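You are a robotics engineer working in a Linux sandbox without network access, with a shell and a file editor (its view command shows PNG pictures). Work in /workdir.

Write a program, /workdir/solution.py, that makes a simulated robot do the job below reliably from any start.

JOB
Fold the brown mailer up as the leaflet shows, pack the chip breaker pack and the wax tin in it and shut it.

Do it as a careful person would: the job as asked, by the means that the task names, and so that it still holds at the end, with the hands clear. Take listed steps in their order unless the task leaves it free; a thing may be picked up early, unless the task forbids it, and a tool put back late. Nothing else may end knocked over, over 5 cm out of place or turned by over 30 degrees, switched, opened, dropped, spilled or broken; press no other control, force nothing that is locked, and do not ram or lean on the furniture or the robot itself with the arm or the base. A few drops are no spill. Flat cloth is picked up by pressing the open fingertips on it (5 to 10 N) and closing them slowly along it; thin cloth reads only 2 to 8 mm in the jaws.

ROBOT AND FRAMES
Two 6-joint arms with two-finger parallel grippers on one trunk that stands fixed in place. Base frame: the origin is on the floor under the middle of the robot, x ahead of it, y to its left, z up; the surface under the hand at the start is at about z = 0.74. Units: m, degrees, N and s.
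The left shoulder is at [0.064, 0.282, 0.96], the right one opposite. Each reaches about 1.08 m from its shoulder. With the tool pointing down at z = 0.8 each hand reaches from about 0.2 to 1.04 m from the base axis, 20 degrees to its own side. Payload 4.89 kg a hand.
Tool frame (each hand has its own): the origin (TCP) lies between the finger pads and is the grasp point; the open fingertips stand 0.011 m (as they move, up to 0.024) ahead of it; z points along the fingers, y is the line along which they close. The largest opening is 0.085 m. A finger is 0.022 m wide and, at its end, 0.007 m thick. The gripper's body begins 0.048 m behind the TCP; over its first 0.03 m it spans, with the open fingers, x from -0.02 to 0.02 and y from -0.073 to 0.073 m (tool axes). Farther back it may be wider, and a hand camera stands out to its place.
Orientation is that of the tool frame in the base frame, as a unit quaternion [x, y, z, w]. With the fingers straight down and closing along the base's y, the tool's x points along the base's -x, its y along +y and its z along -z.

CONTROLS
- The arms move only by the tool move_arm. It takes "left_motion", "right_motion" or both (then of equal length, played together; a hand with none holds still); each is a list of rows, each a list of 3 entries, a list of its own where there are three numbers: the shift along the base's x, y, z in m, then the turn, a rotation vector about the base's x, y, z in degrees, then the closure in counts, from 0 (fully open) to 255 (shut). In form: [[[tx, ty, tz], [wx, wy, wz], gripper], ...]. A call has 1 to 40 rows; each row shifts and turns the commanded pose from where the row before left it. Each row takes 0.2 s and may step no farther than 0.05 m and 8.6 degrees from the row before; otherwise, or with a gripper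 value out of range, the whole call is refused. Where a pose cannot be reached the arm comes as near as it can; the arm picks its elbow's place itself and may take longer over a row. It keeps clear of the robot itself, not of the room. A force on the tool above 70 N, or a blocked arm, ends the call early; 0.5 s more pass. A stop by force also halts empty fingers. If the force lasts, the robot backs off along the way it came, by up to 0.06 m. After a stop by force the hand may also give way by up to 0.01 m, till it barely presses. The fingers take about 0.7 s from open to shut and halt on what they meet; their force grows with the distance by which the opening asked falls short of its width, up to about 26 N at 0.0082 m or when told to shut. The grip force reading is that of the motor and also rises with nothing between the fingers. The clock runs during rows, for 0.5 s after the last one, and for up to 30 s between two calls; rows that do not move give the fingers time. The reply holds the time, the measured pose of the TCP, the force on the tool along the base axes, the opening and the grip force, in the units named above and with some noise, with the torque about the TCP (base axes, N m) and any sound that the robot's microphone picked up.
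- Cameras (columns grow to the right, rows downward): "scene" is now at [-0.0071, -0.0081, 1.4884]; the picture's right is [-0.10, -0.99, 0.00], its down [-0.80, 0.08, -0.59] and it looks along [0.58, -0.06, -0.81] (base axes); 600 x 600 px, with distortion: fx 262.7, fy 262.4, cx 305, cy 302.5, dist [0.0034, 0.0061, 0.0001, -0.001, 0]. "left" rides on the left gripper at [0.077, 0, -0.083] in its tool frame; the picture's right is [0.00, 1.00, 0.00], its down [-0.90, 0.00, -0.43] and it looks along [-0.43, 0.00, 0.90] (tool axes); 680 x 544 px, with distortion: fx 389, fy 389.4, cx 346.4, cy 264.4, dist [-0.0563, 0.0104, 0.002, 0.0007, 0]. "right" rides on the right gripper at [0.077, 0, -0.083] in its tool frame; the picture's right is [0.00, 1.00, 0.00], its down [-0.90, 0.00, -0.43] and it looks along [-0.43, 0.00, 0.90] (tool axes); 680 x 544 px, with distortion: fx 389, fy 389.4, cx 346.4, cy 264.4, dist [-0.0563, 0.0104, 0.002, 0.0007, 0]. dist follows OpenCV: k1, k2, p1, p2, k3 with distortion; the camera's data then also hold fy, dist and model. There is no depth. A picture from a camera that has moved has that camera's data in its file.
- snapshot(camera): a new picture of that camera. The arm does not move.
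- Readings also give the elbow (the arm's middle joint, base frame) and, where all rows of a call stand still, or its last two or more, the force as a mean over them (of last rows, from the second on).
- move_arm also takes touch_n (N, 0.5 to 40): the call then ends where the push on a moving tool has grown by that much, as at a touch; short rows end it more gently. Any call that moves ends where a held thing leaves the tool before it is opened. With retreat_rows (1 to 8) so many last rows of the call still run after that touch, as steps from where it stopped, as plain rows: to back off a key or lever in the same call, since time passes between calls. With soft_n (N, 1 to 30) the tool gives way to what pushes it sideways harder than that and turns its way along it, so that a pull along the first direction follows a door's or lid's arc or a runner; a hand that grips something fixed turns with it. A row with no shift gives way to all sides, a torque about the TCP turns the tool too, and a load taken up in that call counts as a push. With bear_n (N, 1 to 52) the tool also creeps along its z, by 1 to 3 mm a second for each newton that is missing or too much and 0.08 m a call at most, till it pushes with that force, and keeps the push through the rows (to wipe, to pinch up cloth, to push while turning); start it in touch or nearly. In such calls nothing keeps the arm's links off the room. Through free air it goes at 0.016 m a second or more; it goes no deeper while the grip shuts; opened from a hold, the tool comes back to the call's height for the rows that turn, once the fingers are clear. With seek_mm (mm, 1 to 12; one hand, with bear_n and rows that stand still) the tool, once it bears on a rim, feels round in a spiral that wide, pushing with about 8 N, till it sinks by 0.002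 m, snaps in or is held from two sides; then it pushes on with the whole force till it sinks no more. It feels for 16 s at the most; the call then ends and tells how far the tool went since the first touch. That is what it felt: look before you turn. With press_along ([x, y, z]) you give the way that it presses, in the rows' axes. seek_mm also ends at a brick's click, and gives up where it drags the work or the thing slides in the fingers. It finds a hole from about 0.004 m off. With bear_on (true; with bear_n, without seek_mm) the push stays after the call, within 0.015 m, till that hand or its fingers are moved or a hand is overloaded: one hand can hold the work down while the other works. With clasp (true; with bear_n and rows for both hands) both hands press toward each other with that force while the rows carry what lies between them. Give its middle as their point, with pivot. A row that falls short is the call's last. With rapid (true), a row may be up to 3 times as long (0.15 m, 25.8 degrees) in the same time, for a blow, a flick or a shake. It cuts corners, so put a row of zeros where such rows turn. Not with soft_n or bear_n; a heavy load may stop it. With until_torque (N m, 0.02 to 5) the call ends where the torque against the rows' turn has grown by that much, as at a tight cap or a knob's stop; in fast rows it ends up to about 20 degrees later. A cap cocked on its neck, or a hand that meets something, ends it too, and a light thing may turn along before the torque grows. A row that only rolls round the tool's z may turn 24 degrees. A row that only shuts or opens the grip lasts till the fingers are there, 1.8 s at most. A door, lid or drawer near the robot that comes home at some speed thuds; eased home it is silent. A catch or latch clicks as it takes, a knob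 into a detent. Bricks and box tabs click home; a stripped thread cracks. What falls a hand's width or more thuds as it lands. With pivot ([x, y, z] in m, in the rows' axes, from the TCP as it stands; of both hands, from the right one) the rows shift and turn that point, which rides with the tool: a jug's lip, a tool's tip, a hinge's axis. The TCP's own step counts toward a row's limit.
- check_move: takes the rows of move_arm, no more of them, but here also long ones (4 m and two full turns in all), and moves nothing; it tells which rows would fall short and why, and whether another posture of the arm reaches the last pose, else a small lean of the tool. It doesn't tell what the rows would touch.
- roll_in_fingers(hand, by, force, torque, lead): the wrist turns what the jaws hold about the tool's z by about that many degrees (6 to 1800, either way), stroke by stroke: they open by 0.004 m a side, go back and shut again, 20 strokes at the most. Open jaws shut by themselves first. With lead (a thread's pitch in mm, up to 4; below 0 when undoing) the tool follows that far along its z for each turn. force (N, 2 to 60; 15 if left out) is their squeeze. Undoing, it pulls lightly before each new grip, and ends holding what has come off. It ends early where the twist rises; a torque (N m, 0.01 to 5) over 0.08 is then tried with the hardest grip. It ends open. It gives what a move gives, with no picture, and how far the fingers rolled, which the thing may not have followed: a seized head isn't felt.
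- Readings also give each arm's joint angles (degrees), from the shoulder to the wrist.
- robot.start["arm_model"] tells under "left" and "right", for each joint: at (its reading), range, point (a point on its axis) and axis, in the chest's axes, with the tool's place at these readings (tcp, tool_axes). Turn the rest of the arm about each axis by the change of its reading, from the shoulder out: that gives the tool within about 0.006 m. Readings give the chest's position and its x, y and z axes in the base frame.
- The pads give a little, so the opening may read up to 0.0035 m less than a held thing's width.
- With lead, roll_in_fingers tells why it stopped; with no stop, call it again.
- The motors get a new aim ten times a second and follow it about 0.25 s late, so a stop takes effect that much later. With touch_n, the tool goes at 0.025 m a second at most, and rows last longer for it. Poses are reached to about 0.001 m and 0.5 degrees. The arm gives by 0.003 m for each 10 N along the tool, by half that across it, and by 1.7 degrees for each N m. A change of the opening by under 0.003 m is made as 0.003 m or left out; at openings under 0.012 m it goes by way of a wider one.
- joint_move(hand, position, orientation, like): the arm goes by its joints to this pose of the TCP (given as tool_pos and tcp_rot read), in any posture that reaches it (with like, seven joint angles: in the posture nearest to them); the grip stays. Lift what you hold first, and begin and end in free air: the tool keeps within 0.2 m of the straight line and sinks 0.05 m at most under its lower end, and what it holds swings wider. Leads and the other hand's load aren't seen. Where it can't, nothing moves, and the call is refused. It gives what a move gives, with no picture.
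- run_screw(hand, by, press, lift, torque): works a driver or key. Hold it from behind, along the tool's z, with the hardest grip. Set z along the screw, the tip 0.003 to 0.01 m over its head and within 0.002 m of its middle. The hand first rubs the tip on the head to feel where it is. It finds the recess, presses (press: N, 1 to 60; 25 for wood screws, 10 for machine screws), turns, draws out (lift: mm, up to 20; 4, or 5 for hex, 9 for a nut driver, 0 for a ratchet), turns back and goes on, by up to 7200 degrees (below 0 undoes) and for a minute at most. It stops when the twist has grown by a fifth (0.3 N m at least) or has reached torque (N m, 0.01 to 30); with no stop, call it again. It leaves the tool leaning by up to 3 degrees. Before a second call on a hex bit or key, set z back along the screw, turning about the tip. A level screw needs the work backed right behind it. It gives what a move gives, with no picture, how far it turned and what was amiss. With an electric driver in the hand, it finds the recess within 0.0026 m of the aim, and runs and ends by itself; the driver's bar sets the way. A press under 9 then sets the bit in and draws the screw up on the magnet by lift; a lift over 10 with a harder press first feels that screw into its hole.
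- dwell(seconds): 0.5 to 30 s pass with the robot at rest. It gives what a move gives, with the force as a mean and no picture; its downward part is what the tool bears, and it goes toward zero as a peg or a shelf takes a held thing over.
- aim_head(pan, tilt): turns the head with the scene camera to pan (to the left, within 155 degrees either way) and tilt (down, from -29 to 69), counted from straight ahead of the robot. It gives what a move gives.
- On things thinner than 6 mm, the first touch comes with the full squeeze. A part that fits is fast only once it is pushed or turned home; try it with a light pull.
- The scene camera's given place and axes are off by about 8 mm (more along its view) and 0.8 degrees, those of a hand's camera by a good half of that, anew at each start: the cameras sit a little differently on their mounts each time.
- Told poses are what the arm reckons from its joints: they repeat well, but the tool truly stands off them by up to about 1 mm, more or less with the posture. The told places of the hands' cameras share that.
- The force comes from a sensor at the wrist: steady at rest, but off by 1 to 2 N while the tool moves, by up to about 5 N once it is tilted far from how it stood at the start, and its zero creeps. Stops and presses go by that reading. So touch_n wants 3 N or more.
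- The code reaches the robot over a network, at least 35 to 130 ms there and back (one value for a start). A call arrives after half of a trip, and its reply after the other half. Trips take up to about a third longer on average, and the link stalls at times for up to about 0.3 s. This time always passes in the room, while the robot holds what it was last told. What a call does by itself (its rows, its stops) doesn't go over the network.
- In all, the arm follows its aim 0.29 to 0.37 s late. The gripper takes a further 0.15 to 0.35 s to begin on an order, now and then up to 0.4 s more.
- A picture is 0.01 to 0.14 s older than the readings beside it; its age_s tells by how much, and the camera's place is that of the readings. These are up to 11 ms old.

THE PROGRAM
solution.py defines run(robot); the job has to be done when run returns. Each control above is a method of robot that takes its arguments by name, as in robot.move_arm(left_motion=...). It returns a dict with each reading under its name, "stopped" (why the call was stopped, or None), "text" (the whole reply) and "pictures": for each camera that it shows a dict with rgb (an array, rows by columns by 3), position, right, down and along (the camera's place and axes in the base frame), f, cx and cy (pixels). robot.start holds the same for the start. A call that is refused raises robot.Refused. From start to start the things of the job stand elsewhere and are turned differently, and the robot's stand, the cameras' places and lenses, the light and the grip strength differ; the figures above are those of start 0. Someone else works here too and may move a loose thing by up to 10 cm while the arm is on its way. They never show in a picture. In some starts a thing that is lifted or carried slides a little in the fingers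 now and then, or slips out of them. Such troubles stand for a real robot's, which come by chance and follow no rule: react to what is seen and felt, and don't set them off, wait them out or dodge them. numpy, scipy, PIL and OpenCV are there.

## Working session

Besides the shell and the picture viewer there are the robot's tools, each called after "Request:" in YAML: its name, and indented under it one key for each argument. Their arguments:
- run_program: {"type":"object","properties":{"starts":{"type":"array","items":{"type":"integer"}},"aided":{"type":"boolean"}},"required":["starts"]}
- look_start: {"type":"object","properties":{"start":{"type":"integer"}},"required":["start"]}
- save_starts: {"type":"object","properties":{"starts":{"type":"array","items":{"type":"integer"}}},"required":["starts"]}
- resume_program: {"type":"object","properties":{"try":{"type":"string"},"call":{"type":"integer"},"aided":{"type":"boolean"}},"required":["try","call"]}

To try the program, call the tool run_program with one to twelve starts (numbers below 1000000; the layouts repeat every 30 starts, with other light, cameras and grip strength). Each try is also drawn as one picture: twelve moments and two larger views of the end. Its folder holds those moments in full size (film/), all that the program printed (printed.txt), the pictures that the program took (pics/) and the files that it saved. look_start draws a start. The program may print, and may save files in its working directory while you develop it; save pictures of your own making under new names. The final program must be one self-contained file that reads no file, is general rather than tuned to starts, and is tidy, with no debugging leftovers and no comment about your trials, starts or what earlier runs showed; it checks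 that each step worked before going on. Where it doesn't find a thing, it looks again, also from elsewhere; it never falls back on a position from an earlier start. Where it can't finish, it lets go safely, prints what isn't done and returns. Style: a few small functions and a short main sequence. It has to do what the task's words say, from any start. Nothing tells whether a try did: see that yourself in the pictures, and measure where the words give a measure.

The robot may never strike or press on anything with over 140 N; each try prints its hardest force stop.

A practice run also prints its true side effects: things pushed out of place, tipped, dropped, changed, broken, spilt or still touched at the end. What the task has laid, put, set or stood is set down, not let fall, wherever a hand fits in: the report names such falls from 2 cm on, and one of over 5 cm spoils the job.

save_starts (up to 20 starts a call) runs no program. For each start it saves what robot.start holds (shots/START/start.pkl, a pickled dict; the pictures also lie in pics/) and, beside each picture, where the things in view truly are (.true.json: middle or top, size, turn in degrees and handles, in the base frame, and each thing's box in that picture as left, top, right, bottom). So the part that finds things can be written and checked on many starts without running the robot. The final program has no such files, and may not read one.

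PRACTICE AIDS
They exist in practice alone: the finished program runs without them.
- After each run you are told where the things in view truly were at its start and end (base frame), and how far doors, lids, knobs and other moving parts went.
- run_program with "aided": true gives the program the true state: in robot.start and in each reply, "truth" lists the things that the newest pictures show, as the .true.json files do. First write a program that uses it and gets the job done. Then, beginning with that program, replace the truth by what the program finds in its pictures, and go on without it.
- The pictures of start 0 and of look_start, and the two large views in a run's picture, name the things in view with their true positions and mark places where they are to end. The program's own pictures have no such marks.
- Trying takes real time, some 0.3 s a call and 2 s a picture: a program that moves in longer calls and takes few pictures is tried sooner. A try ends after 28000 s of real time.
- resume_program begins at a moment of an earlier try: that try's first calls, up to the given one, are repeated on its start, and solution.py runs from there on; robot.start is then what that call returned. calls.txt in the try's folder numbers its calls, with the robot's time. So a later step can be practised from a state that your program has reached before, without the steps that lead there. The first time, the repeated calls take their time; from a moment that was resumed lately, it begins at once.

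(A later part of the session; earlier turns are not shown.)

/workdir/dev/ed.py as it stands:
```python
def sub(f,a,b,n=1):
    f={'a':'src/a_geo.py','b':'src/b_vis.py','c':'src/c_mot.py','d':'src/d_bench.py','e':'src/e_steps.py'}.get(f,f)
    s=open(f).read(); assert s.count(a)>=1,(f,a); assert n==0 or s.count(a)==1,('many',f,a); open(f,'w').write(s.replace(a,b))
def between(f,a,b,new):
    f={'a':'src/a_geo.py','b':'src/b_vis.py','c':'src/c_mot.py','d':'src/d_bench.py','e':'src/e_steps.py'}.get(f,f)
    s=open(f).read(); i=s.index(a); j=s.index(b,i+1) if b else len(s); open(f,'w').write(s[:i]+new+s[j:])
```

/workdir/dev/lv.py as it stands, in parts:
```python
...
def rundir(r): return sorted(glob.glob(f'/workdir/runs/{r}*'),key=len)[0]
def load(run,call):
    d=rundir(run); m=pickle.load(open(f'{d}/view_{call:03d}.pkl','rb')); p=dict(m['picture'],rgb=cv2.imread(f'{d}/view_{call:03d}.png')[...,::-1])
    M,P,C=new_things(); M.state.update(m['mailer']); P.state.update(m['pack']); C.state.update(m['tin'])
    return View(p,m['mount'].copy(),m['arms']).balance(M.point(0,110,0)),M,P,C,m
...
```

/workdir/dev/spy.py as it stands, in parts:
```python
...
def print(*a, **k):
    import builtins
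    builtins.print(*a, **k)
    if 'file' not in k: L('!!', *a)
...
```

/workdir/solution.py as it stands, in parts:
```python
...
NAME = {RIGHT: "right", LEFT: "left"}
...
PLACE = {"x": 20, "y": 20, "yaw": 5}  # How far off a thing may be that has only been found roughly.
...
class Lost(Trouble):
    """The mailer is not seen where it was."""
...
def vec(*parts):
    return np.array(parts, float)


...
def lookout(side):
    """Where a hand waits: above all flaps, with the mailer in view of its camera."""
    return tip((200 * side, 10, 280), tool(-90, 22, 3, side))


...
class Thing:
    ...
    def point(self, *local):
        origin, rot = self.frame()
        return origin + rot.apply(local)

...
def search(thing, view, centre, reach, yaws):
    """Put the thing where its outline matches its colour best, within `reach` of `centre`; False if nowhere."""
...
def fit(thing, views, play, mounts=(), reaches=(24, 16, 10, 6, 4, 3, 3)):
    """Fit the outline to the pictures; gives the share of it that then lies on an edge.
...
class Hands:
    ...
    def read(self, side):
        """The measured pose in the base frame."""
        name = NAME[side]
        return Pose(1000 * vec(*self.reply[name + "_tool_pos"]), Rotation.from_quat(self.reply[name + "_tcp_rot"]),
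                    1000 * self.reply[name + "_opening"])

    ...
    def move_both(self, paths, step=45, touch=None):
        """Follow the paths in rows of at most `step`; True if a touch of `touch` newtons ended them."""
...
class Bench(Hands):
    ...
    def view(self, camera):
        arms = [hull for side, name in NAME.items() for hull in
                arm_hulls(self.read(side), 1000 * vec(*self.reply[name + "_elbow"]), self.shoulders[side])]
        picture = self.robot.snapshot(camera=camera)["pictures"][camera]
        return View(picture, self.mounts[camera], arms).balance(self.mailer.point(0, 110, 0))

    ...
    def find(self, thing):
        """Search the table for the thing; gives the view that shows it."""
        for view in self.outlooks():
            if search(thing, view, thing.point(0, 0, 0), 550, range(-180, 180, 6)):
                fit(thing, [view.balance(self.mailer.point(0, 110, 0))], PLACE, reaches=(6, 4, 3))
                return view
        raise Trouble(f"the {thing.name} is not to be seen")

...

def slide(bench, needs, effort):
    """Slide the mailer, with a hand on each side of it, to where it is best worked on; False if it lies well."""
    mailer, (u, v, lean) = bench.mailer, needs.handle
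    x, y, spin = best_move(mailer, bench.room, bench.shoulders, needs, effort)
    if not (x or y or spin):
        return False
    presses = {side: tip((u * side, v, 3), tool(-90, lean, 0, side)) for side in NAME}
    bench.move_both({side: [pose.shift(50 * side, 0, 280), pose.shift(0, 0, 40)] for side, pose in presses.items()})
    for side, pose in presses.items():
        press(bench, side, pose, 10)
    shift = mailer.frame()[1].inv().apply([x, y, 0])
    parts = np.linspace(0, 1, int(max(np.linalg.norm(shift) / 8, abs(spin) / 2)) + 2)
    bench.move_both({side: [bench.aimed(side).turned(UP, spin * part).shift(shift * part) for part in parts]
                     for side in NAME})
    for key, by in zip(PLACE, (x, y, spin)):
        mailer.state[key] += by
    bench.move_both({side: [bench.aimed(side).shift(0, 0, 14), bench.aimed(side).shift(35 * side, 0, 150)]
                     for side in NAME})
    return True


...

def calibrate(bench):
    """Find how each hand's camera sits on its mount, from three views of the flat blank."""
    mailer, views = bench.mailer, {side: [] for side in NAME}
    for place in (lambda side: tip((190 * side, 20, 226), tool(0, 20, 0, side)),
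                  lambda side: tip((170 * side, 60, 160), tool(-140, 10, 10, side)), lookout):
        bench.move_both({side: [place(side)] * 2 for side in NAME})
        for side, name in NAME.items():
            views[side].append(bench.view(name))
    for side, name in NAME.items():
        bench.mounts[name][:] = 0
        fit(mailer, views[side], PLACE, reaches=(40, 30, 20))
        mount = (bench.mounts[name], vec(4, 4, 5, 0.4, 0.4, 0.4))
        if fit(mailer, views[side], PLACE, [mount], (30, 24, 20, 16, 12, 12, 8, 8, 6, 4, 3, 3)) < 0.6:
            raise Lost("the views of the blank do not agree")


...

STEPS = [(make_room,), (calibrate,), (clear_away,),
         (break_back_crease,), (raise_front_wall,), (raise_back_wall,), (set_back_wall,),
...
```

```bash
cd /workdir && cp solution.py dev/final_v2.py && python3 - <<'E'
exec(open('dev/ed.py').read())
sub('e','''def slide(bench, needs, effort):''','''def calibrate_head(bench):
    """Find the blank, and set the head's camera right by what the hands' cameras show of it from nearer by."""
    mailer = bench.mailer
    overview = bench.find(mailer)
    bench.move_both({side: [lookout(side)] * 2 for side in NAME})
    views = [bench.view(name) for name in NAME.values()]
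    yaws = mailer.state["yaw"] + np.arange(-6, 7, 2)
    if not any(search(mailer, view, mailer.point(0, 0, 0), 140, yaws) for view in views):
        raise Lost("the hands do not see the blank")
    fit(mailer, views, PLACE, reaches=(16, 12, 12))
    fit(mailer, [overview], {}, [(overview.mount, vec(8, 8, 12, 0.8, 0.8, 0.8))])


def slide(bench, needs, effort):''')
sub('e','def calibrate(bench):','def calibrate_hands(bench):')
sub('e','STEPS = [(make_room,), (calibrate,), (clear_away,),','STEPS = [(calibrate_head,), (make_room,), (calibrate_hands,), (clear_away,),')
E
sed -n 120,175p dev/spy.py; cat dev/b.sh
cat > dev/v12.py <<'E'
exec(open('/workdir/dev/lv.py').read())
rng=np.random.default_rng(1)
for run in ('054_start42','054_start58','054_start32','054_start39','054_start54','050_start25'):
    d=rundir(run); metas=[(int(f[-7:-4]),pickle.load(open(f,'rb'))['camera']) for f in sorted(glob.glob(d+'/view_*.pkl'))]
    first=[i for i,(c,k) in enumerate(metas) if k!='scene'][0]; head=metas[first-1][0]; hv=[c for c,k in metas[first+4:first+6]]
    for trial in range(3):
        ov,M,P,C,m=load(run,head); T=m['T']; true=1000*vec(*T['brown mailer']['centre'][:2])
        ov.mount[:]=rng.normal(size=6)*vec(8,8,10,1.3,1.3,1)*(trial>0)
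        search(M,ov,M.point(0,0,0),550,range(-180,180,6)); fit(M,[ov],PLACE,reaches=(6,4,3))
        err=lambda th,n: vec(th.state['x'],th.state['y'])-1000*vec(*T[n]['centre'][:2])
        e0=err(M,'brown mailer')
        views=[load(run,c)[0] for c in hv]; yaws=M.state['yaw']+np.arange(-6,7,2)
        ok=any(search(M,v,M.point(0,0,0),140,yaws) for v in views); e1=err(M,'brown mailer')
        a=fit(M,views,PLACE,reaches=(16,12,12)); e2=err(M,'brown mailer')
        b=fit(M,[ov],{},[(ov.mount,vec(8,8,12,.8,.8,.8))])
        search(M,ov,M.point(0,0,0),550,range(-180,180,6)); fit(M,[ov],PLACE,reaches=(6,4,3)); search(C,ov,M.point(0,0,0),550,[0]); fit(C,[ov],PLACE,reaches=(6,4,3))
        print(run,e0,ok,e1,e2,f'{a:.2f} {b:.2f}','after',err(M,'brown mailer'),'tin',err(C,'wax tin'))
E
python3 dev/v12.py
```

```text
def spy_attempt(b, step, *args):
    n = STEPS.index((step, *args))
    if RESUME and n < RESUME['step'] or n < FIRST or n > LAST: return
    if RESUME and n == RESUME['step']:
        for k in ('mailer', 'pack', 'tin'): getattr(b, k.replace('pack', 'breakers')).state.update(RESUME[k])
        for k, m in RESUME['mounts'].items(): b.mounts[k][:] = m
        for side in NAME: b.aim[side] = b.aim[side].opened(RESUME['widths'][side])
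    fl = lambda d: {k: float(v) for k, v in d.items()}
    open(f'state_{n:02d}.txt', 'w').write(repr(dict(step=n, calls=SPY.calls, time=SPY.t, mailer=fl(b.mailer.state), pack=fl(b.breakers.state), tin=fl(b.tin.state), mounts={k: m.tolist() for k, m in b.mounts.items()},
        widths={side: float(b.aim[side].width) for side in NAME}, start={'arm_model': {k: {'point': [list(map(float, SPY.start['arm_model'][k]['point'][0]))]} for k in NAME.values()}})))
    L(f'== {n} {step.__name__} {args} #{SPY.calls} t={SPY.t:.0f}')
    _attempt(b, step, *args)
def print(*a, **k):
    import builtins
    builtins.print(*a, **k)
    if 'file' not in k: L('!!', *a)
def run(robot):
    global SPY
    SPY = Spy(robot); c = SPY.T.get('brown mailer', {}).get('centre', (0, 0)); SPY.key = min(FAULTS or [None], key=lambda k: k and np.hypot(k[0] - c[0], k[1] - c[1]))
    if SPY.key and np.hypot(SPY.key[0] - c[0], SPY.key[1] - c[1]) > 0.002: SPY.key = None
    try: _run(SPY)
    except Exception: L(traceback.format_exc())
    L(f'END #{SPY.calls} t={SPY.t:.0f}', ' '.join(f'{short(k)}={v:.0f}' for k, v in sorted(SPY.angles().items())))
Hands.send, Bench.look, fit, attempt, View.__init__, Bench.view = spy_send, spy_look, spy_fit, spy_attempt, spy_view, spy_bview
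#!/bin/bash
# b.sh [LAST] [RUN STEP] : dev build; with RUN STEP prints the call number for resume_program
cd /workdir; cat src/[a-e]_*.py dev/spy.py > solution.py
sed -i "s/^FIRST, LAST = 0, 99/FIRST, LAST = 0, ${1:-99}/" solution.py
if [ -n "$2" ]; then python3 - "$2" "$3" <<'P'
import sys,glob
d=glob.glob(f'/workdir/runs/{sys.argv[1]}*')[0]; t=open(f'{d}/state_{int(sys.argv[2]):02d}.txt').read(); s=open('/workdir/solution.py').read()
open('/workdir/solution.py','w').write(s.replace('RESUME = None','RESUME = '+t)); r=eval(t); print(d,'call',r['calls'],'time',r['time'])
P
fi
python3 -m py_compile solution.py && echo ok
054_start42 [4.3 9.4] True [-3.7 -2.6] [-1.5 -4.6] 0.38 0.88 after [-1.4 -4.7] tin [-5.8 -5.9]
054_start42 [17.8  4.8] True [-6.2 -3.2] [-1.5 -4.7] 0.38 0.88 after [-1.4 -4.7] tin [-6.3 -5.8]
054_start42 [15.4  2.7] True [-4.6 -1.3] [-1.5 -4.6] 0.37 0.88 after [-1.4 -4.8] tin [-5.8 -5.1]
054_start58 [-17.2  10.1] True [-5.2 -1.9] [-0.3 -3.4] 0.37 0.85 after [-0.4 -3.6] tin [-4.8 -1.3]
054_start58 [-49.2 -10.4] True [-5.2 -2.4] [-0.1 -3.3] 0.37 0.87 after [-0.5 -3.8] tin [-3.9 -2.7]
054_start58 [31.2  4.6] True [-4.8 -3.4] [-0.2 -3.4] 0.37 0.86 after [-0.2 -3.2] tin [-6.3  3.8]
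054_start32 [ -1.1 -10.2] True [-1.1  1.8] [-4.3 -1.9] 0.79 0.98 after [-4.3 -2. ] tin [-5.2 -1.5]
054_start32 [ -7.1 -12. ] True [-3.1 -0. ] [-4.3 -1.9] 0.80 0.98 after [-4.3 -2.1] tin [-4.6 -1.3]
054_start32 [-10.7 -21.6] True [-2.7 -1.6] [-4.3 -1.9] 0.79 0.99 after [-4.3 -2.1] tin [-4.7 -2.5]
054_start39 [-4.2 14.4] True [-0.2  2.4] [ 0.5 -0.6] 0.59 0.82 after [ 0.5 -0.5] tin [-2.7 -1.2]
054_start39 [-31.8  14.4] True [0.2 2.4] [ 0.5 -0.5] 0.59 0.82 after [ 0.5 -0.6] tin [-2.1 -1.5]
054_start39 [  9.  -13.2] True [1.  2.8] [ 0.5 -0.6] 0.59 0.83 after [ 0.8 -0.6] tin [-2.3 -0.9]
054_start54 [-1.2  9.8] True [-1.2  1.8] [0.1 1.1] 0.81 1.00 after [0.1 1.2] tin [0.8 2.6]
054_start54 [-14.4  36.4] True [-2.4  0.4] [0.1 1.1] 0.81 1.00 after [-0.  1.] tin [1.7 3.9]
054_start54 [ 6.6 11.7] True [-1.4  3.7] [0.1 1.1] 0.81 0.99 after [0.2 1.4] tin [0.8 1.7]
050_start25 [15.2  6.1] True [-0.8  6.1] [5.1 7. ] 0.31 0.94 after [5.  6.7] tin [-0.9  6.7]
050_start25 [22.1 21.5] True [2.1 9.5] [5.4 7. ] 0.38 0.95 after [5.4 7. ] tin [-1.5  7.4]
050_start25 [31.3 26.5] True [-0.7 10.5] [5.2 7. ] 0.34 0.95 after [4.9 6.5] tin [0.2 7.3]
```

```bash
cd /workdir && dev/b.sh
```

```text
ok
```

Request:
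run_program:
  starts: [1005,42,1001,1007,1008,1014,1018,1004,995,1019,34,40]
  aided: true

```text
start 1005: the program ran to its end; ended at 917 s after 407 calls; force stops 0; side effects: none; picture: runs/056_start1005/film.png
truly, at the start (base frame, m): brown mailer middle [0.4, -0.005, 0.741], turned -88.0 degrees; chip breaker pack middle [0.56, 0.209, 0.748], turned -77.0 degrees; brown mailer inside top [0.404, -0.005, 0.743], turned -88.0 degrees; wax tin middle [0.344, -0.356, 0.748], turned 57.0 degrees; ball of twine middle [0.805, -0.36, 0.775], turned -90.0 degrees; brown mailer right lid wing middle [0.571, -0.107, 0.741], turned to 0.0 degrees (shut 90.0, open 0.0); mailer leaflet middle [0.768, -0.075, 0.873], turned -93.0 degrees; brown mailer right back ear middle [0.487, -0.121, 0.741], turned to 0.0 degrees (shut 90.0, open 0.0); brown mailer right inner wall middle [0.408, -0.198, 0.741], turned to 0.0 degrees (shut 90.0, open 0.0); brown mailer right wall top middle [0.407, -0.166, 0.741], turned to 0.0 degrees (shut 90.0, open 0.0); brown mailer left lid wing middle [0.562, 0.11, 0.741], turned to 0.0 degrees (shut 90.0, open 0.0); brown mailer left back ear middle [0.478, 0.116, 0.741], turned to 0.0 degrees (shut 90.0, open 0.0); brown mailer right outer wall middle [0.406, -0.133, 0.741], turned to -0.0 degrees (shut 90.0, open 0.0); brown mailer left inner wall middle [0.393, 0.188, 0.741], turned to 0.0 degrees (shut 90.0, open 0.0); brown mailer left wall top middle [0.394, 0.155, 0.741], turned to 0.0 degrees (shut 90.0, open 0.0); brown mailer left outer wall middle [0.395, 0.122, 0.741], turned to -0.0 degrees (shut 90.0, open 0.0)
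truly, at the end (base frame, m): brown mailer middle [0.401, -0.007, 0.741], turned -91.0 degrees; chip breaker pack middle [0.402, -0.012, 0.751], turned -90.0 degrees; brown mailer inside top [0.405, -0.007, 0.743], turned -91.0 degrees; wax tin middle [0.405, -0.007, 0.767], turned 57.0 degrees; brown mailer right wall top middle [0.4, -0.103, 0.801], turned to 90.3 degrees (shut 90.0, open 0.0); brown mailer left wall top middle [0.402, 0.088, 0.8], turned to 91.9 degrees (shut 90.0, open 0.0); brown mailer right outer wall middle [0.399, -0.106, 0.771], turned to 89.5 degrees (shut 90.0, open 0.0); brown mailer right lid wing middle [0.4, -0.091, 0.777], turned to 97.8 degrees (shut 90.0, open 0.0); brown mailer left outer wall middle [0.402, 0.091, 0.771], turned to 89.5 degrees (shut 90.0, open 0.0); brown mailer left lid wing middle [0.403, 0.077, 0.777], turned to 97.4 degrees (shut 90.0, open 0.0); brown mailer right inner wall middle [0.4, -0.099, 0.771], turned to 89.0 degrees (shut 90.0, open 0.0); brown mailer right back ear middle [0.429, -0.103, 0.769], turned to 89.5 degrees (shut 90.0, open 0.0); brown mailer left inner wall middle [0.402, 0.084, 0.771], turned to 87.4 degrees (shut 90.0, open 0.0); brown mailer right front ear middle [0.369, -0.102, 0.77], turned to 89.5 degrees (shut 90.0, open 0.0); brown mailer lid middle [0.401, -0.007, 0.798], turned to 91.2 degrees (shut 90.0, open 0.0); brown mailer back wall middle [0.454, -0.008, 0.771], turned to 91.2 degrees (shut 90.0, open 0.0)
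truly, parts that move: brown mailer right lid wing turns from 90 (shut) to 0 (open) degrees: 0 at the start, -1.2 to 164.2 on the way, 97.8 at the end; brown mailer right back ear turns from 90 (shut) to 0 (open) degrees: 0 at the start, -1.3 to 153.8 on the way, 89.5 at the end; brown mailer right inner wall turns from 90 (shut) to 0 (open) degrees: 0 at the start, -0.1 to 109.4 on the way, 89 at the end; brown mailer right wall top turns from 90 (shut) to 0 (open) degrees: 0 at the start, 0 to 95.4 on the way, 90.3 at the end; brown mailer left lid wing turns from 90 (shut) to 0 (open) degrees: 0 at the start, 0 to 163.9 on the way, 97.4 at the end; brown mailer left back ear turns from 90 (shut) to 0 (open) degrees: 0 at the start, -1.2 to 154.3 on the way, 89.5 at the end; brown mailer right outer wall turns from 90 (shut) to 0 (open) degrees: -0 at the start, -0.1 to 90.5 on the way, 89.5 at the end; brown mailer left inner wall turns from 90 (shut) to 0 (open) degrees: 0 at the start, 0 to 106.2 on the way, 87.4 at the end
The mailer is folded, packed and shut.

start 42: the program ran to its end; ended at 878 s after 397 calls; force stops 0; side effects: none; picture: runs/056_start42/film.png
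truly, at the start (base frame, m): brown mailer middle [0.365, 0.076, 0.741], turned -99.0 degrees; chip breaker pack middle [0.544, 0.304, 0.748], turned -118.0 degrees; brown mailer inside top [0.369, 0.076, 0.743], turned -99.0 degrees; wax tin middle [0.543, -0.27, 0.748], turned 38.0 degrees; brown mailer right lid wing middle [0.512, -0.057, 0.741], turned to 0.0 degrees (shut 90.0, open 0.0); brown mailer left inner wall middle [0.396, 0.267, 0.741], turned to 0.0 degrees (shut 90.0, open 0.0); short lattice strip middle [0.503, 0.507, 0.75], turned -2.0 degrees; brown mailer left wall top middle [0.391, 0.235, 0.741], turned to 0.0 degrees (shut 90.0, open 0.0); brown mailer left back ear middle [0.465, 0.18, 0.741], turned to 0.0 degrees (shut 90.0, open 0.0); mailer leaflet middle [0.795, 0.029, 0.873], turned -88.0 degrees; brown mailer left outer wall middle [0.386, 0.203, 0.741], turned to -0.0 degrees (shut 90.0, open 0.0); brown mailer left lid wing middle [0.547, 0.157, 0.741], turned to 0.0 degrees (shut 90.0, open 0.0); ball of twine middle [0.855, -0.26, 0.775], turned -90.0 degrees; short lattice strip middle [0.507, 0.553, 0.75], turned -1.0 degrees; brown mailer right back ear middle [0.428, -0.054, 0.741], turned to 0.0 degrees (shut 90.0, open 0.0); brown mailer tuck flap middle [0.606, 0.037, 0.741], turned to -0.0 degrees (shut 90.0, open 0.0)
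truly, at the end (base frame, m): brown mailer middle [0.416, 0.016, 0.741], turned -91.0 degrees; chip breaker pack middle [0.417, 0.013, 0.751], turned -91.0 degrees; brown mailer inside top [0.42, 0.016, 0.743], turned -91.0 degrees; wax tin middle [0.42, 0.017, 0.767], turned 38.0 degrees; brown mailer right wall top middle [0.414, -0.08, 0.8], turned to 92.0 degrees (shut 90.0, open 0.0); brown mailer left wall top middle [0.418, 0.111, 0.801], turned to 89.6 degrees (shut 90.0, open 0.0); brown mailer right lid wing middle [0.414, -0.068, 0.778], turned to 97.7 degrees (shut 90.0, open 0.0); brown mailer left lid wing middle [0.418, 0.1, 0.778], turned to 96.9 degrees (shut 90.0, open 0.0); brown mailer right outer wall middle [0.414, -0.083, 0.771], turned to 89.5 degrees (shut 90.0, open 0.0); brown mailer left outer wall middle [0.418, 0.114, 0.771], turned to 89.5 degrees (shut 90.0, open 0.0); brown mailer left inner wall middle [0.418, 0.107, 0.772], turned to 89.7 degrees (shut 90.0, open 0.0); brown mailer right inner wall middle [0.414, -0.076, 0.771], turned to 87.3 degrees (shut 90.0, open 0.0); brown mailer right back ear middle [0.443, -0.08, 0.769], turned to 89.5 degrees (shut 90.0, open 0.0); brown mailer right front ear middle [0.383, -0.079, 0.77], turned to 89.5 degrees (shut 90.0, open 0.0); brown mailer lid middle [0.416, 0.016, 0.799], turned to 90.0 degrees (shut 90.0, open 0.0); brown mailer back wall middle [0.469, 0.014, 0.771], turned to 91.2 degrees (shut 90.0, open 0.0)
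truly, parts that move: brown mailer right lid wing turns from 90 (shut) to 0 (open) degrees: 0 at the start, -1 to 164.7 on the way, 97.7 at the end; brown mailer left inner wall turns from 90 (shut) to 0 (open) degrees: 0 at the start, 0 to 113.5 on the way, 89.7 at the end; brown mailer left wall top turns from 90 (shut) to 0 (open) degrees: 0 at the start, 0 to 96 on the way, 89.6 at the end; brown mailer left back ear turns from 90 (shut) to 0 (open) degrees: 0 at the start, -1.3 to 154.4 on the way, 89.5 at the end; brown mailer left outer wall turns from 90 (shut) to 0 (open) degrees: -0 at the start, -0.2 to 90.5 on the way, 89.5 at the end; brown mailer left lid wing turns from 90 (shut) to 0 (open) degrees: 0 at the start, 0 to 163.5 on the way, 96.9 at the end; brown mailer right back ear turns from 90 (shut) to 0 (open) degrees: 0 at the start, -1.3 to 153.9 on the way, 89.5 at the end; brown mailer tuck flap turns from 90 (shut) to 0 (open) degrees: -0 at the start, -0.1 to 111.6 on the way, 89.6 at the end
The mailer is folded, packed and shut.

start 1001: the program ran to its end; ended at 923 s after 401 calls; force stops 0; side effects: none; picture: runs/056_start1001/film.png
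truly, at the start (base frame, m): brown mailer middle [0.325, -0.061, 0.741], turned -123.0 degrees; chip breaker pack middle [0.48, 0.229, 0.748], turned -161.0 degrees; brown mailer inside top [0.328, -0.063, 0.743], turned -123.0 degrees; wax tin middle [0.662, -0.294, 0.748], turned 105.0 degrees; ball of twine middle [0.805, -0.31, 0.775], turned -90.0 degrees; brown mailer tuck flap middle [0.529, -0.194, 0.741], turned to -0.0 degrees (shut 90.0, open 0.0); brown mailer left inner wall middle [0.431, 0.101, 0.741], turned to 0.0 degrees (shut 90.0, open 0.0); brown mailer left wall top middle [0.413, 0.074, 0.741], turned to 0.0 degrees (shut 90.0, open 0.0); brown mailer lid middle [0.463, -0.151, 0.741], turned to -0.0 degrees (shut 90.0, open 0.0); mailer leaflet middle [0.77, 0.025, 0.873], turned -88.0 degrees; brown mailer left back ear middle [0.459, -0.006, 0.741], turned to 0.0 degrees (shut 90.0, open 0.0); brown mailer left outer wall middle [0.395, 0.046, 0.741], turned to -0.0 degrees (shut 90.0, open 0.0); brown mailer right lid wing middle [0.404, -0.242, 0.741], turned to 0.0 degrees (shut 90.0, open 0.0); brown mailer left lid wing middle [0.523, -0.061, 0.741], turned to 0.0 degrees (shut 90.0, open 0.0); brown mailer left front ear middle [0.321, 0.084, 0.741], turned to -0.0 degrees (shut 90.0, open 0.0); brown mailer back wall middle [0.395, -0.106, 0.741], turned to -0.0 degrees (shut 90.0, open 0.0)
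truly, at the end (base frame, m): brown mailer middle [0.415, -0.086, 0.741], turned -83.0 degrees; chip breaker pack middle [0.417, -0.089, 0.751], turned 96.0 degrees; brown mailer inside top [0.419, -0.085, 0.743], turned -83.0 degrees; wax tin middle [0.418, -0.083, 0.767], turned 105.0 degrees; brown mailer right wall top middle [0.426, -0.18, 0.8], turned to 92.3 degrees (shut 90.0, open 0.0); brown mailer left wall top middle [0.404, 0.009, 0.801], turned to 87.7 degrees (shut 90.0, open 0.0); brown mailer right outer wall middle [0.427, -0.183, 0.771], turned to 89.5 degrees (shut 90.0, open 0.0); brown mailer right lid wing middle [0.426, -0.169, 0.777], turned to 98.9 degrees (shut 90.0, open 0.0); brown mailer left outer wall middle [0.403, 0.012, 0.771], turned to 89.5 degrees (shut 90.0, open 0.0); brown mailer left lid wing middle [0.406, -0.002, 0.777], turned to 98.2 degrees (shut 90.0, open 0.0); brown mailer right inner wall middle [0.426, -0.176, 0.771], turned to 87.0 degrees (shut 90.0, open 0.0); brown mailer right back ear middle [0.456, -0.176, 0.769], turned to 89.5 degrees (shut 90.0, open 0.0); brown mailer left inner wall middle [0.404, 0.005, 0.772], turned to 91.6 degrees (shut 90.0, open 0.0); brown mailer right front ear middle [0.396, -0.184, 0.77], turned to 89.5 degrees (shut 90.0, open 0.0); brown mailer lid middle [0.415, -0.086, 0.798], turned to 91.2 degrees (shut 90.0, open 0.0); brown mailer back wall middle [0.468, -0.079, 0.771], turned to 91.2 degrees (shut 90.0, open 0.0)
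truly, parts that move: brown mailer tuck flap turns from 90 (shut) to 0 (open) degrees: -0 at the start, -0.2 to 114.7 on the way, 88.3 at the end; brown mailer left inner wall turns from 90 (shut) to 0 (open) degrees: 0 at the start, 0 to 118.8 on the way, 91.6 at the end; brown mailer left wall top turns from 90 (shut) to 0 (open) degrees: 0 at the start, 0 to 95.9 on the way, 87.7 at the end; brown mailer lid turns from 90 (shut) to 0 (open) degrees: -0 at the start, -5.6 to 91.2 on the way, 91.2 at the end; brown mailer left back ear turns from 90 (shut) to 0 (open) degrees: 0 at the start, -1.3 to 155.4 on the way, 89.6 at the end; brown mailer left outer wall turns from 90 (shut) to 0 (open) degrees: -0 at the start, -0.1 to 90.5 on the way, 89.5 at the end; brown mailer right lid wing turns from 90 (shut) to 0 (open) degrees: 0 at the start, -0.9 to 166.3 on the way, 98.9 at the end; brown mailer left lid wing turns from 90 (shut) to 0 (open) degrees: 0 at the start, 0 to 165.5 on the way, 98.2 at the end
The mailer is folded, packed and shut.

start 1007: the program ran to its end; ended at 897 s after 399 calls; force stops 0; side effects: none; picture: runs/056_start1007/film.png
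truly, at the start (base frame, m): brown mailer middle [0.317, -0.005, 0.741], turned -109.0 degrees; chip breaker pack middle [0.534, 0.291, 0.748], turned 30.0 degrees; brown mailer inside top [0.32, -0.006, 0.743], turned -109.0 degrees; wax tin middle [0.429, -0.289, 0.748], turned 83.0 degrees; ball of twine middle [0.805, -0.31, 0.775], turned -90.0 degrees; mailer leaflet middle [0.767, 0.132, 0.873], turned -89.0 degrees; brown mailer right lid wing middle [0.437, -0.163, 0.741], turned to 0.0 degrees (shut 90.0, open 0.0); brown mailer tuck flap middle [0.546, -0.086, 0.741], turned to -0.0 degrees (shut 90.0, open 0.0); short lattice strip middle [0.453, 0.457, 0.75], turned -2.0 degrees; short lattice strip middle [0.457, 0.503, 0.75], turned -1.0 degrees; brown mailer lid middle [0.473, -0.06, 0.741], turned to -0.0 degrees (shut 90.0, open 0.0); short lattice strip middle [0.461, 0.549, 0.75], turned 0.0 degrees; brown mailer right back ear middle [0.355, -0.144, 0.741], turned to 0.0 degrees (shut 90.0, open 0.0); short lattice strip middle [0.465, 0.595, 0.75], turned 1.0 degrees; brown mailer back wall middle [0.396, -0.033, 0.741], turned to -0.0 degrees (shut 90.0, open 0.0); brown mailer left inner wall middle [0.381, 0.177, 0.741], turned to 0.0 degrees (shut 90.0, open 0.0)
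truly, at the end (base frame, m): brown mailer middle [0.431, -0.008, 0.741], turned -88.0 degrees; chip breaker pack middle [0.434, -0.012, 0.751], turned -88.0 degrees; brown mailer inside top [0.435, -0.008, 0.743], turned -88.0 degrees; wax tin middle [0.436, -0.006, 0.767], turned 83.0 degrees; brown mailer right wall top middle [0.435, -0.103, 0.8], turned to 92.5 degrees (shut 90.0, open 0.0); brown mailer left wall top middle [0.427, 0.087, 0.8], turned to 91.0 degrees (shut 90.0, open 0.0); brown mailer right outer wall middle [0.435, -0.106, 0.771], turned to 89.5 degrees (shut 90.0, open 0.0); brown mailer right lid wing middle [0.435, -0.092, 0.777], turned to 97.6 degrees (shut 90.0, open 0.0); brown mailer left outer wall middle [0.427, 0.091, 0.771], turned to 89.5 degrees (shut 90.0, open 0.0); brown mailer left lid wing middle [0.428, 0.076, 0.777], turned to 98.6 degrees (shut 90.0, open 0.0); brown mailer right inner wall middle [0.435, -0.099, 0.771], turned to 86.8 degrees (shut 90.0, open 0.0); brown mailer left inner wall middle [0.427, 0.084, 0.771], turned to 88.3 degrees (shut 90.0, open 0.0); brown mailer right back ear middle [0.464, -0.102, 0.769], turned to 89.5 degrees (shut 90.0, open 0.0); brown mailer right front ear middle [0.404, -0.104, 0.77], turned to 89.5 degrees (shut 90.0, open 0.0); brown mailer left front ear middle [0.396, 0.086, 0.77], turned to 89.6 degrees (shut 90.0, open 0.0); brown mailer lid middle [0.431, -0.008, 0.798], turned to 91.0 degrees (shut 90.0, open 0.0)
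truly, parts that move: brown mailer right lid wing turns from 90 (shut) to 0 (open) degrees: 0 at the start, -0.9 to 164.7 on the way, 97.6 at the end; brown mailer tuck flap turns from 90 (shut) to 0 (open) degrees: -0 at the start, -0 to 111.5 on the way, 88.5 at the end; brown mailer lid turns from 90 (shut) to 0 (open) degrees: -0 at the start, -6.7 to 91 on the way, 91 at the end; brown mailer right back ear turns from 90 (shut) to 0 (open) degrees: 0 at the start, -1.1 to 153.7 on the way, 89.5 at the end; brown mailer back wall turns from 90 (shut) to 0 (open) degrees: -0 at the start, -0.1 to 135.1 on the way, 91.2 at the end; brown mailer left inner wall turns from 90 (shut) to 0 (open) degrees: 0 at the start, 0 to 109.4 on the way, 88.3 at the end; brown mailer left wall top turns from 90 (shut) to 0 (open) degrees: 0 at the start, 0 to 97.3 on the way, 91 at the end; brown mailer right inner wall turns from 90 (shut) to 0 (open) degrees: 0 at the start, 0 to 110.9 on the way, 86.8 at the end
The mailer is folded, packed and shut.

start 1008: the program ran to its end; ended at 917 s after 410 calls; force stops 0; side effects: none; picture: runs/056_start1008/film.png
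truly, at the start (base frame, m): brown mailer middle [0.344, 0.088, 0.741], turned -52.0 degrees; chip breaker pack middle [0.548, 0.366, 0.748], turned 17.0 degrees; brown mailer inside top [0.348, 0.09, 0.743], turned -52.0 degrees; wax tin middle [0.484, -0.181, 0.748], turned 163.0 degrees; brown mailer right inner wall middle [0.462, -0.066, 0.741], turned to 0.0 degrees (shut 90.0, open 0.0); brown mailer right wall top middle [0.442, -0.04, 0.741], turned to 0.0 degrees (shut 90.0, open 0.0); brown mailer right outer wall middle [0.422, -0.014, 0.741], turned to -0.0 degrees (shut 90.0, open 0.0); brown mailer tuck flap middle [0.538, 0.236, 0.741], turned to -0.0 degrees (shut 90.0, open 0.0); brown mailer right back ear middle [0.482, 0.044, 0.741], turned to 0.0 degrees (shut 90.0, open 0.0); mailer leaflet middle [0.755, 0.072, 0.873], turned -90.0 degrees; short lattice strip middle [0.453, 0.507, 0.75], turned -2.0 degrees; brown mailer right front ear middle [0.351, -0.057, 0.741], turned to -0.0 degrees (shut 90.0, open 0.0); short lattice strip middle [0.457, 0.553, 0.75], turned -1.0 degrees; brown mailer left lid wing middle [0.41, 0.275, 0.741], turned to 0.0 degrees (shut 90.0, open 0.0); brown mailer right lid wing middle [0.542, 0.103, 0.741], turned to 0.0 degrees (shut 90.0, open 0.0); brown mailer lid middle [0.476, 0.188, 0.741], turned to -0.0 degrees (shut 90.0, open 0.0)
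truly, at the end (base frame, m): brown mailer middle [0.408, 0.043, 0.741], turned -98.0 degrees; chip breaker pack middle [0.407, 0.042, 0.751], turned -99.0 degrees; brown mailer inside top [0.412, 0.042, 0.743], turned -98.0 degrees; wax tin middle [0.412, 0.044, 0.767], turned 163.0 degrees; brown mailer right wall top middle [0.394, -0.052, 0.8], turned to 92.6 degrees (shut 90.0, open 0.0); brown mailer left wall top middle [0.422, 0.137, 0.801], turned to 88.7 degrees (shut 90.0, open 0.0); brown mailer right outer wall middle [0.394, -0.055, 0.771], turned to 89.5 degrees (shut 90.0, open 0.0); brown mailer right lid wing middle [0.397, -0.04, 0.777], turned to 98.4 degrees (shut 90.0, open 0.0); brown mailer left outer wall middle [0.422, 0.14, 0.771], turned to 89.5 degrees (shut 90.0, open 0.0); brown mailer left lid wing middle [0.421, 0.126, 0.777], turned to 97.5 degrees (shut 90.0, open 0.0); brown mailer right inner wall middle [0.395, -0.048, 0.771], turned to 86.7 degrees (shut 90.0, open 0.0); brown mailer right back ear middle [0.424, -0.056, 0.769], turned to 89.5 degrees (shut 90.0, open 0.0); brown mailer left inner wall middle [0.421, 0.133, 0.772], turned to 90.6 degrees (shut 90.0, open 0.0); brown mailer right front ear middle [0.364, -0.047, 0.77], turned to 89.5 degrees (shut 90.0, open 0.0); brown mailer left front ear middle [0.391, 0.141, 0.77], turned to 89.5 degrees (shut 90.0, open 0.0); brown mailer lid middle [0.408, 0.043, 0.798], turned to 91.2 degrees (shut 90.0, open 0.0)
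truly, parts that move: brown mailer right inner wall turns from 90 (shut) to 0 (open) degrees: 0 at the start, -0.2 to 109.5 on the way, 86.7 at the end; brown mailer right wall top turns from 90 (shut) to 0 (open) degrees: 0 at the start, 0 to 98 on the way, 92.6 at the end; brown mailer right outer wall turns from 90 (shut) to 0 (open) degrees: -0 at the start, -0.1 to 90.5 on the way, 89.5 at the end; brown mailer tuck flap turns from 90 (shut) to 0 (open) degrees: -0 at the start, -1.5 to 107.4 on the way, 88.3 at the end; brown mailer right back ear turns from 90 (shut) to 0 (open) degrees: 0 at the start, -1.2 to 152.5 on the way, 89.5 at the end; brown mailer right front ear turns from 90 (shut) to 0 (open) degrees: -0 at the start, -0.1 to 158.2 on the way, 89.5 at the end; brown mailer left lid wing turns from 90 (shut) to 0 (open) degrees: 0 at the start, 0 to 164.1 on the way, 97.5 at the end; brown mailer right lid wing turns from 90 (shut) to 0 (open) degrees: 0 at the start, -1.2 to 166.1 on the way, 98.4 at the end
The mailer is folded, packed and shut.

start 1014: the program ran to its end; ended at 903 s after 408 calls; force stops 0; side effects: none; picture: runs/056_start1014/film.png
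truly, at the start (base frame, m): brown mailer middle [0.401, 0.195, 0.741], turned -57.0 degrees; chip breaker pack middle [0.658, 0.413, 0.748], turned 132.0 degrees; brown mailer inside top [0.404, 0.197, 0.743], turned -57.0 degrees; wax tin middle [0.582, -0.144, 0.748], turned -106.0 degrees; short lattice strip middle [0.503, 0.557, 0.75], turned -2.0 degrees; brown mailer left lid wing middle [0.481, 0.377, 0.741], turned to 0.0 degrees (shut 90.0, open 0.0); short lattice strip middle [0.507, 0.603, 0.75], turned -1.0 degrees; brown mailer tuck flap middle [0.605, 0.328, 0.741], turned to -0.0 degrees (shut 90.0, open 0.0); short lattice strip middle [0.511, 0.649, 0.75], turned 0.0 degrees; brown mailer lid middle [0.539, 0.285, 0.741], turned to -0.0 degrees (shut 90.0, open 0.0); brown mailer left back ear middle [0.405, 0.339, 0.741], turned to 0.0 degrees (shut 90.0, open 0.0); brown mailer right inner wall middle [0.506, 0.033, 0.741], turned to 0.0 degrees (shut 90.0, open 0.0); walnut brace middle [0.348, 0.557, 0.75], turned 2.0 degrees; short lattice strip middle [0.515, 0.695, 0.75], turned 1.0 degrees; brown mailer right wall top middle [0.488, 0.06, 0.741], turned to 0.0 degrees (shut 90.0, open 0.0); walnut brace middle [0.345, 0.603, 0.75], turned 1.0 degrees
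truly, at the end (base frame, m): brown mailer middle [0.482, 0.203, 0.741], turned -93.0 degrees; chip breaker pack middle [0.48, 0.202, 0.751], turned 87.0 degrees; brown mailer inside top [0.486, 0.203, 0.743], turned -93.0 degrees; wax tin middle [0.485, 0.206, 0.767], turned -105.0 degrees; brown mailer right wall top middle [0.476, 0.108, 0.801], turned to 89.4 degrees (shut 90.0, open 0.0); brown mailer left wall top middle [0.488, 0.298, 0.8], turned to 91.2 degrees (shut 90.0, open 0.0); brown mailer right outer wall middle [0.476, 0.105, 0.771], turned to 89.5 degrees (shut 90.0, open 0.0); brown mailer right lid wing middle [0.478, 0.119, 0.777], turned to 98.4 degrees (shut 90.0, open 0.0); brown mailer left outer wall middle [0.488, 0.301, 0.771], turned to 89.5 degrees (shut 90.0, open 0.0); brown mailer left lid wing middle [0.488, 0.287, 0.777], turned to 97.1 degrees (shut 90.0, open 0.0); brown mailer right inner wall middle [0.476, 0.112, 0.772], turned to 89.9 degrees (shut 90.0, open 0.0); brown mailer right back ear middle [0.506, 0.106, 0.769], turned to 89.5 degrees (shut 90.0, open 0.0); brown mailer left inner wall middle [0.487, 0.294, 0.771], turned to 88.1 degrees (shut 90.0, open 0.0); brown mailer right front ear middle [0.446, 0.11, 0.77], turned to 89.5 degrees (shut 90.0, open 0.0); brown mailer lid middle [0.482, 0.203, 0.798], turned to 91.2 degrees (shut 90.0, open 0.0); short lattice strip middle [0.503, 0.557, 0.75], turned -2.0 degrees
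truly, parts that move: brown mailer left lid wing turns from 90 (shut) to 0 (open) degrees: 0 at the start, 0 to 163.9 on the way, 97.1 at the end; brown mailer tuck flap turns from 90 (shut) to 0 (open) degrees: -0 at the start, -0.3 to 111.1 on the way, 88.3 at the end; brown mailer lid turns from 90 (shut) to 0 (open) degrees: -0 at the start, -6.8 to 91.2 on the way, 91.2 at the end; brown mailer left back ear turns from 90 (shut) to 0 (open) degrees: 0 at the start, -1.2 to 153.6 on the way, 89.5 at the end; brown mailer right inner wall turns from 90 (shut) to 0 (open) degrees: 0 at the start, 0 to 110.6 on the way, 89.9 at the end; brown mailer right wall top turns from 90 (shut) to 0 (open) degrees: 0 at the start, 0 to 98.1 on the way, 89.4 at the end; brown mailer back wall turns from 90 (shut) to 0 (open) degrees: -0 at the start, -0 to 135.2 on the way, 91.2 at the end; brown mailer left outer wall turns from 90 (shut) to 0 (open) degrees: -0 at the start, -0.2 to 90.5 on the way, 89.5 at the end
The mailer is folded, packed and shut.

start 1018: the program ran to its end; ended at 931 s after 418 calls; force stops 0; side effects: none; picture: runs/056_start1018/film.png
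truly, at the start (base frame, m): brown mailer middle [0.658, 0.009, 0.741], turned -98.0 degrees; chip breaker pack middle [0.833, 0.181, 0.748], turned -8.0 degrees; brown mailer inside top [0.662, 0.008, 0.743], turned -98.0 degrees; wax tin middle [0.428, -0.188, 0.748], turned -173.0 degrees; mailer leaflet middle [0.86, -0.336, 0.873], turned -130.0 degrees; brown mailer left front ear middle [0.594, 0.138, 0.741], turned to -0.0 degrees (shut 90.0, open 0.0); brown mailer right inner wall middle [0.631, -0.183, 0.741], turned to 0.0 degrees (shut 90.0, open 0.0); brown mailer right wall top middle [0.636, -0.151, 0.741], turned to 0.0 degrees (shut 90.0, open 0.0); brown mailer left wall top middle [0.681, 0.168, 0.741], turned to 0.0 degrees (shut 90.0, open 0.0); brown mailer left outer wall middle [0.676, 0.135, 0.741], turned to -0.0 degrees (shut 90.0, open 0.0); brown mailer left inner wall middle [0.686, 0.2, 0.741], turned to 0.0 degrees (shut 90.0, open 0.0); brown mailer right outer wall middle [0.64, -0.118, 0.741], turned to -0.0 degrees (shut 90.0, open 0.0); brown mailer right back ear middle [0.723, -0.12, 0.741], turned to 0.0 degrees (shut 90.0, open 0.0); brown mailer front wall middle [0.576, 0.02, 0.741], turned to 0.0 degrees (shut 90.0, open 0.0); brown mailer right front ear middle [0.56, -0.097, 0.741], turned to -0.0 degrees (shut 90.0, open 0.0); brown mailer left back ear middle [0.756, 0.115, 0.741], turned to 0.0 degrees (shut 90.0, open 0.0)
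truly, at the end (base frame, m): brown mailer middle [0.641, -0.108, 0.741], turned -86.0 degrees; chip breaker pack middle [0.644, -0.112, 0.751], turned -85.0 degrees; brown mailer inside top [0.645, -0.108, 0.743], turned -86.0 degrees; wax tin middle [0.647, -0.108, 0.767], turned -173.0 degrees; brown mailer right wall top middle [0.649, -0.203, 0.8], turned to 92.5 degrees (shut 90.0, open 0.0); brown mailer left wall top middle [0.634, -0.013, 0.801], turned to 87.3 degrees (shut 90.0, open 0.0); mailer leaflet middle [0.861, -0.336, 0.873], turned -130.0 degrees; brown mailer right outer wall middle [0.649, -0.206, 0.771], turned to 89.5 degrees (shut 90.0, open 0.0); brown mailer right lid wing middle [0.649, -0.192, 0.777], turned to 98.0 degrees (shut 90.0, open 0.0); brown mailer left outer wall middle [0.634, -0.01, 0.771], turned to 89.5 degrees (shut 90.0, open 0.0); brown mailer left lid wing middle [0.636, -0.024, 0.777], turned to 98.8 degrees (shut 90.0, open 0.0); brown mailer right inner wall middle [0.648, -0.199, 0.771], turned to 86.8 degrees (shut 90.0, open 0.0); brown mailer left inner wall middle [0.634, -0.017, 0.772], turned to 92.0 degrees (shut 90.0, open 0.0); brown mailer right back ear middle [0.678, -0.2, 0.769], turned to 89.5 degrees (shut 90.0, open 0.0); brown mailer right front ear middle [0.618, -0.205, 0.77], turned to 89.5 degrees (shut 90.0, open 0.0); brown mailer lid middle [0.642, -0.108, 0.798], turned to 91.2 degrees (shut 90.0, open 0.0)
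truly, parts that move: brown mailer left front ear turns from 90 (shut) to 0 (open) degrees: -0 at the start, -0.1 to 156.8 on the way, 91.1 at the end; brown mailer right inner wall turns from 90 (shut) to 0 (open) degrees: 0 at the start, -0.1 to 113.6 on the way, 86.8 at the end; brown mailer right wall top turns from 90 (shut) to 0 (open) degrees: 0 at the start, 0 to 96 on the way, 92.5 at the end; brown mailer left wall top turns from 90 (shut) to 0 (open) degrees: 0 at the start, 0 to 96.6 on the way, 87.3 at the end; brown mailer left outer wall turns from 90 (shut) to 0 (open) degrees: -0 at the start, -0.1 to 90.5 on the way, 89.5 at the end; brown mailer left inner wall turns from 90 (shut) to 0 (open) degrees: 0 at the start, 0 to 113.6 on the way, 92 at the end; brown mailer right outer wall turns from 90 (shut) to 0 (open) degrees: -0 at the start, -0.1 to 90.5 on the way, 89.5 at the end; brown mailer right back ear turns from 90 (shut) to 0 (open) degrees: 0 at the start, -1.3 to 153.9 on the way, 89.5 at the end
The mailer is folded, packed and shut.

start 1004: the program ran to its end; ended at 959 s after 418 calls; force stops 0; side effects: none; picture: runs/056_start1004/film.png
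truly, at the start (base frame, m): brown mailer middle [0.402, -0.137, 0.741], turned -59.0 degrees; chip breaker pack middle [0.496, 0.309, 0.748], turned 64.0 degrees; brown mailer inside top [0.406, -0.135, 0.743], turned -59.0 degrees; wax tin middle [0.625, -0.291, 0.748], turned -109.0 degrees; brown mailer left lid wing middle [0.488, 0.041, 0.741], turned to 0.0 degrees (shut 90.0, open 0.0); brown mailer tuck flap middle [0.611, -0.011, 0.741], turned to -0.0 degrees (shut 90.0, open 0.0); brown mailer lid middle [0.544, -0.052, 0.741], turned to -0.0 degrees (shut 90.0, open 0.0); brown mailer left back ear middle [0.411, 0.007, 0.741], turned to 0.0 degrees (shut 90.0, open 0.0); brown mailer back wall middle [0.474, -0.094, 0.741], turned to -0.0 degrees (shut 90.0, open 0.0); ball of twine middle [0.855, -0.36, 0.775], turned -90.0 degrees; brown mailer right inner wall middle [0.503, -0.303, 0.741], turned to 0.0 degrees (shut 90.0, open 0.0); brown mailer left outer wall middle [0.336, -0.028, 0.741], turned to -0.0 degrees (shut 90.0, open 0.0); brown mailer left wall top middle [0.319, 0.0, 0.741], turned to 0.0 degrees (shut 90.0, open 0.0); brown mailer right wall top middle [0.486, -0.275, 0.741], turned to 0.0 degrees (shut 90.0, open 0.0); mailer leaflet middle [0.813, -0.079, 0.873], turned -95.0 degrees; brown mailer left inner wall middle [0.302, 0.028, 0.741], turned to 0.0 degrees (shut 90.0, open 0.0)
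truly, at the end (base frame, m): brown mailer middle [0.456, -0.106, 0.741], turned -84.0 degrees; chip breaker pack middle [0.458, -0.109, 0.751], turned 95.0 degrees; brown mailer inside top [0.46, -0.106, 0.743], turned -84.0 degrees; wax tin middle [0.461, -0.104, 0.767], turned -110.0 degrees; brown mailer right wall top middle [0.465, -0.201, 0.8], turned to 92.3 degrees (shut 90.0, open 0.0); brown mailer left wall top middle [0.447, -0.012, 0.801], turned to 87.8 degrees (shut 90.0, open 0.0); brown mailer right outer wall middle [0.465, -0.205, 0.771], turned to 89.5 degrees (shut 90.0, open 0.0); brown mailer right lid wing middle [0.465, -0.19, 0.777], turned to 98.0 degrees (shut 90.0, open 0.0); brown mailer left outer wall middle [0.447, -0.008, 0.771], turned to 89.5 degrees (shut 90.0, open 0.0); brown mailer left lid wing middle [0.449, -0.023, 0.777], turned to 99.2 degrees (shut 90.0, open 0.0); brown mailer right inner wall middle [0.465, -0.197, 0.771], turned to 87.0 degrees (shut 90.0, open 0.0); brown mailer left inner wall middle [0.447, -0.015, 0.772], turned to 91.5 degrees (shut 90.0, open 0.0); brown mailer right back ear middle [0.495, -0.198, 0.769], turned to 89.5 degrees (shut 90.0, open 0.0); brown mailer right front ear middle [0.435, -0.204, 0.77], turned to 89.5 degrees (shut 90.0, open 0.0); brown mailer lid middle [0.456, -0.106, 0.798], turned to 91.2 degrees (shut 90.0, open 0.0); brown mailer back wall middle [0.509, -0.101, 0.771], turned to 91.2 degrees (shut 90.0, open 0.0)
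truly, parts that move: brown mailer left lid wing turns from 90 (shut) to 0 (open) degrees: 0 at the start, 0 to 166.9 on the way, 99.2 at the end; brown mailer tuck flap turns from 90 (shut) to 0 (open) degrees: -0 at the start, -0 to 115.9 on the way, 88.3 at the end; brown mailer lid turns from 90 (shut) to 0 (open) degrees: -0 at the start, -6.9 to 91.2 on the way, 91.2 at the end; brown mailer left back ear turns from 90 (shut) to 0 (open) degrees: 0 at the start, -1 to 154.6 on the way, 91.1 at the end; brown mailer back wall turns from 90 (shut) to 0 (open) degrees: -0 at the start, -0 to 135 on the way, 91.2 at the end; brown mailer right inner wall turns from 90 (shut) to 0 (open) degrees: 0 at the start, -0.1 to 119.4 on the way, 87 at the end; brown mailer left outer wall turns from 90 (shut) to 0 (open) degrees: -0 at the start, -0.1 to 90.5 on the way, 89.5 at the end; brown mailer left wall top turns from 90 (shut) to 0 (open) degrees: 0 at the start, 0 to 93.8 on the way, 87.8 at the end
pack_breakers: the chip breaker pack is not well held
The mailer is folded, packed and shut.

start 995: the program ran to its end; ended at 962 s after 418 calls; force stops 0; side effects: none; picture: runs/056_start995/film.png
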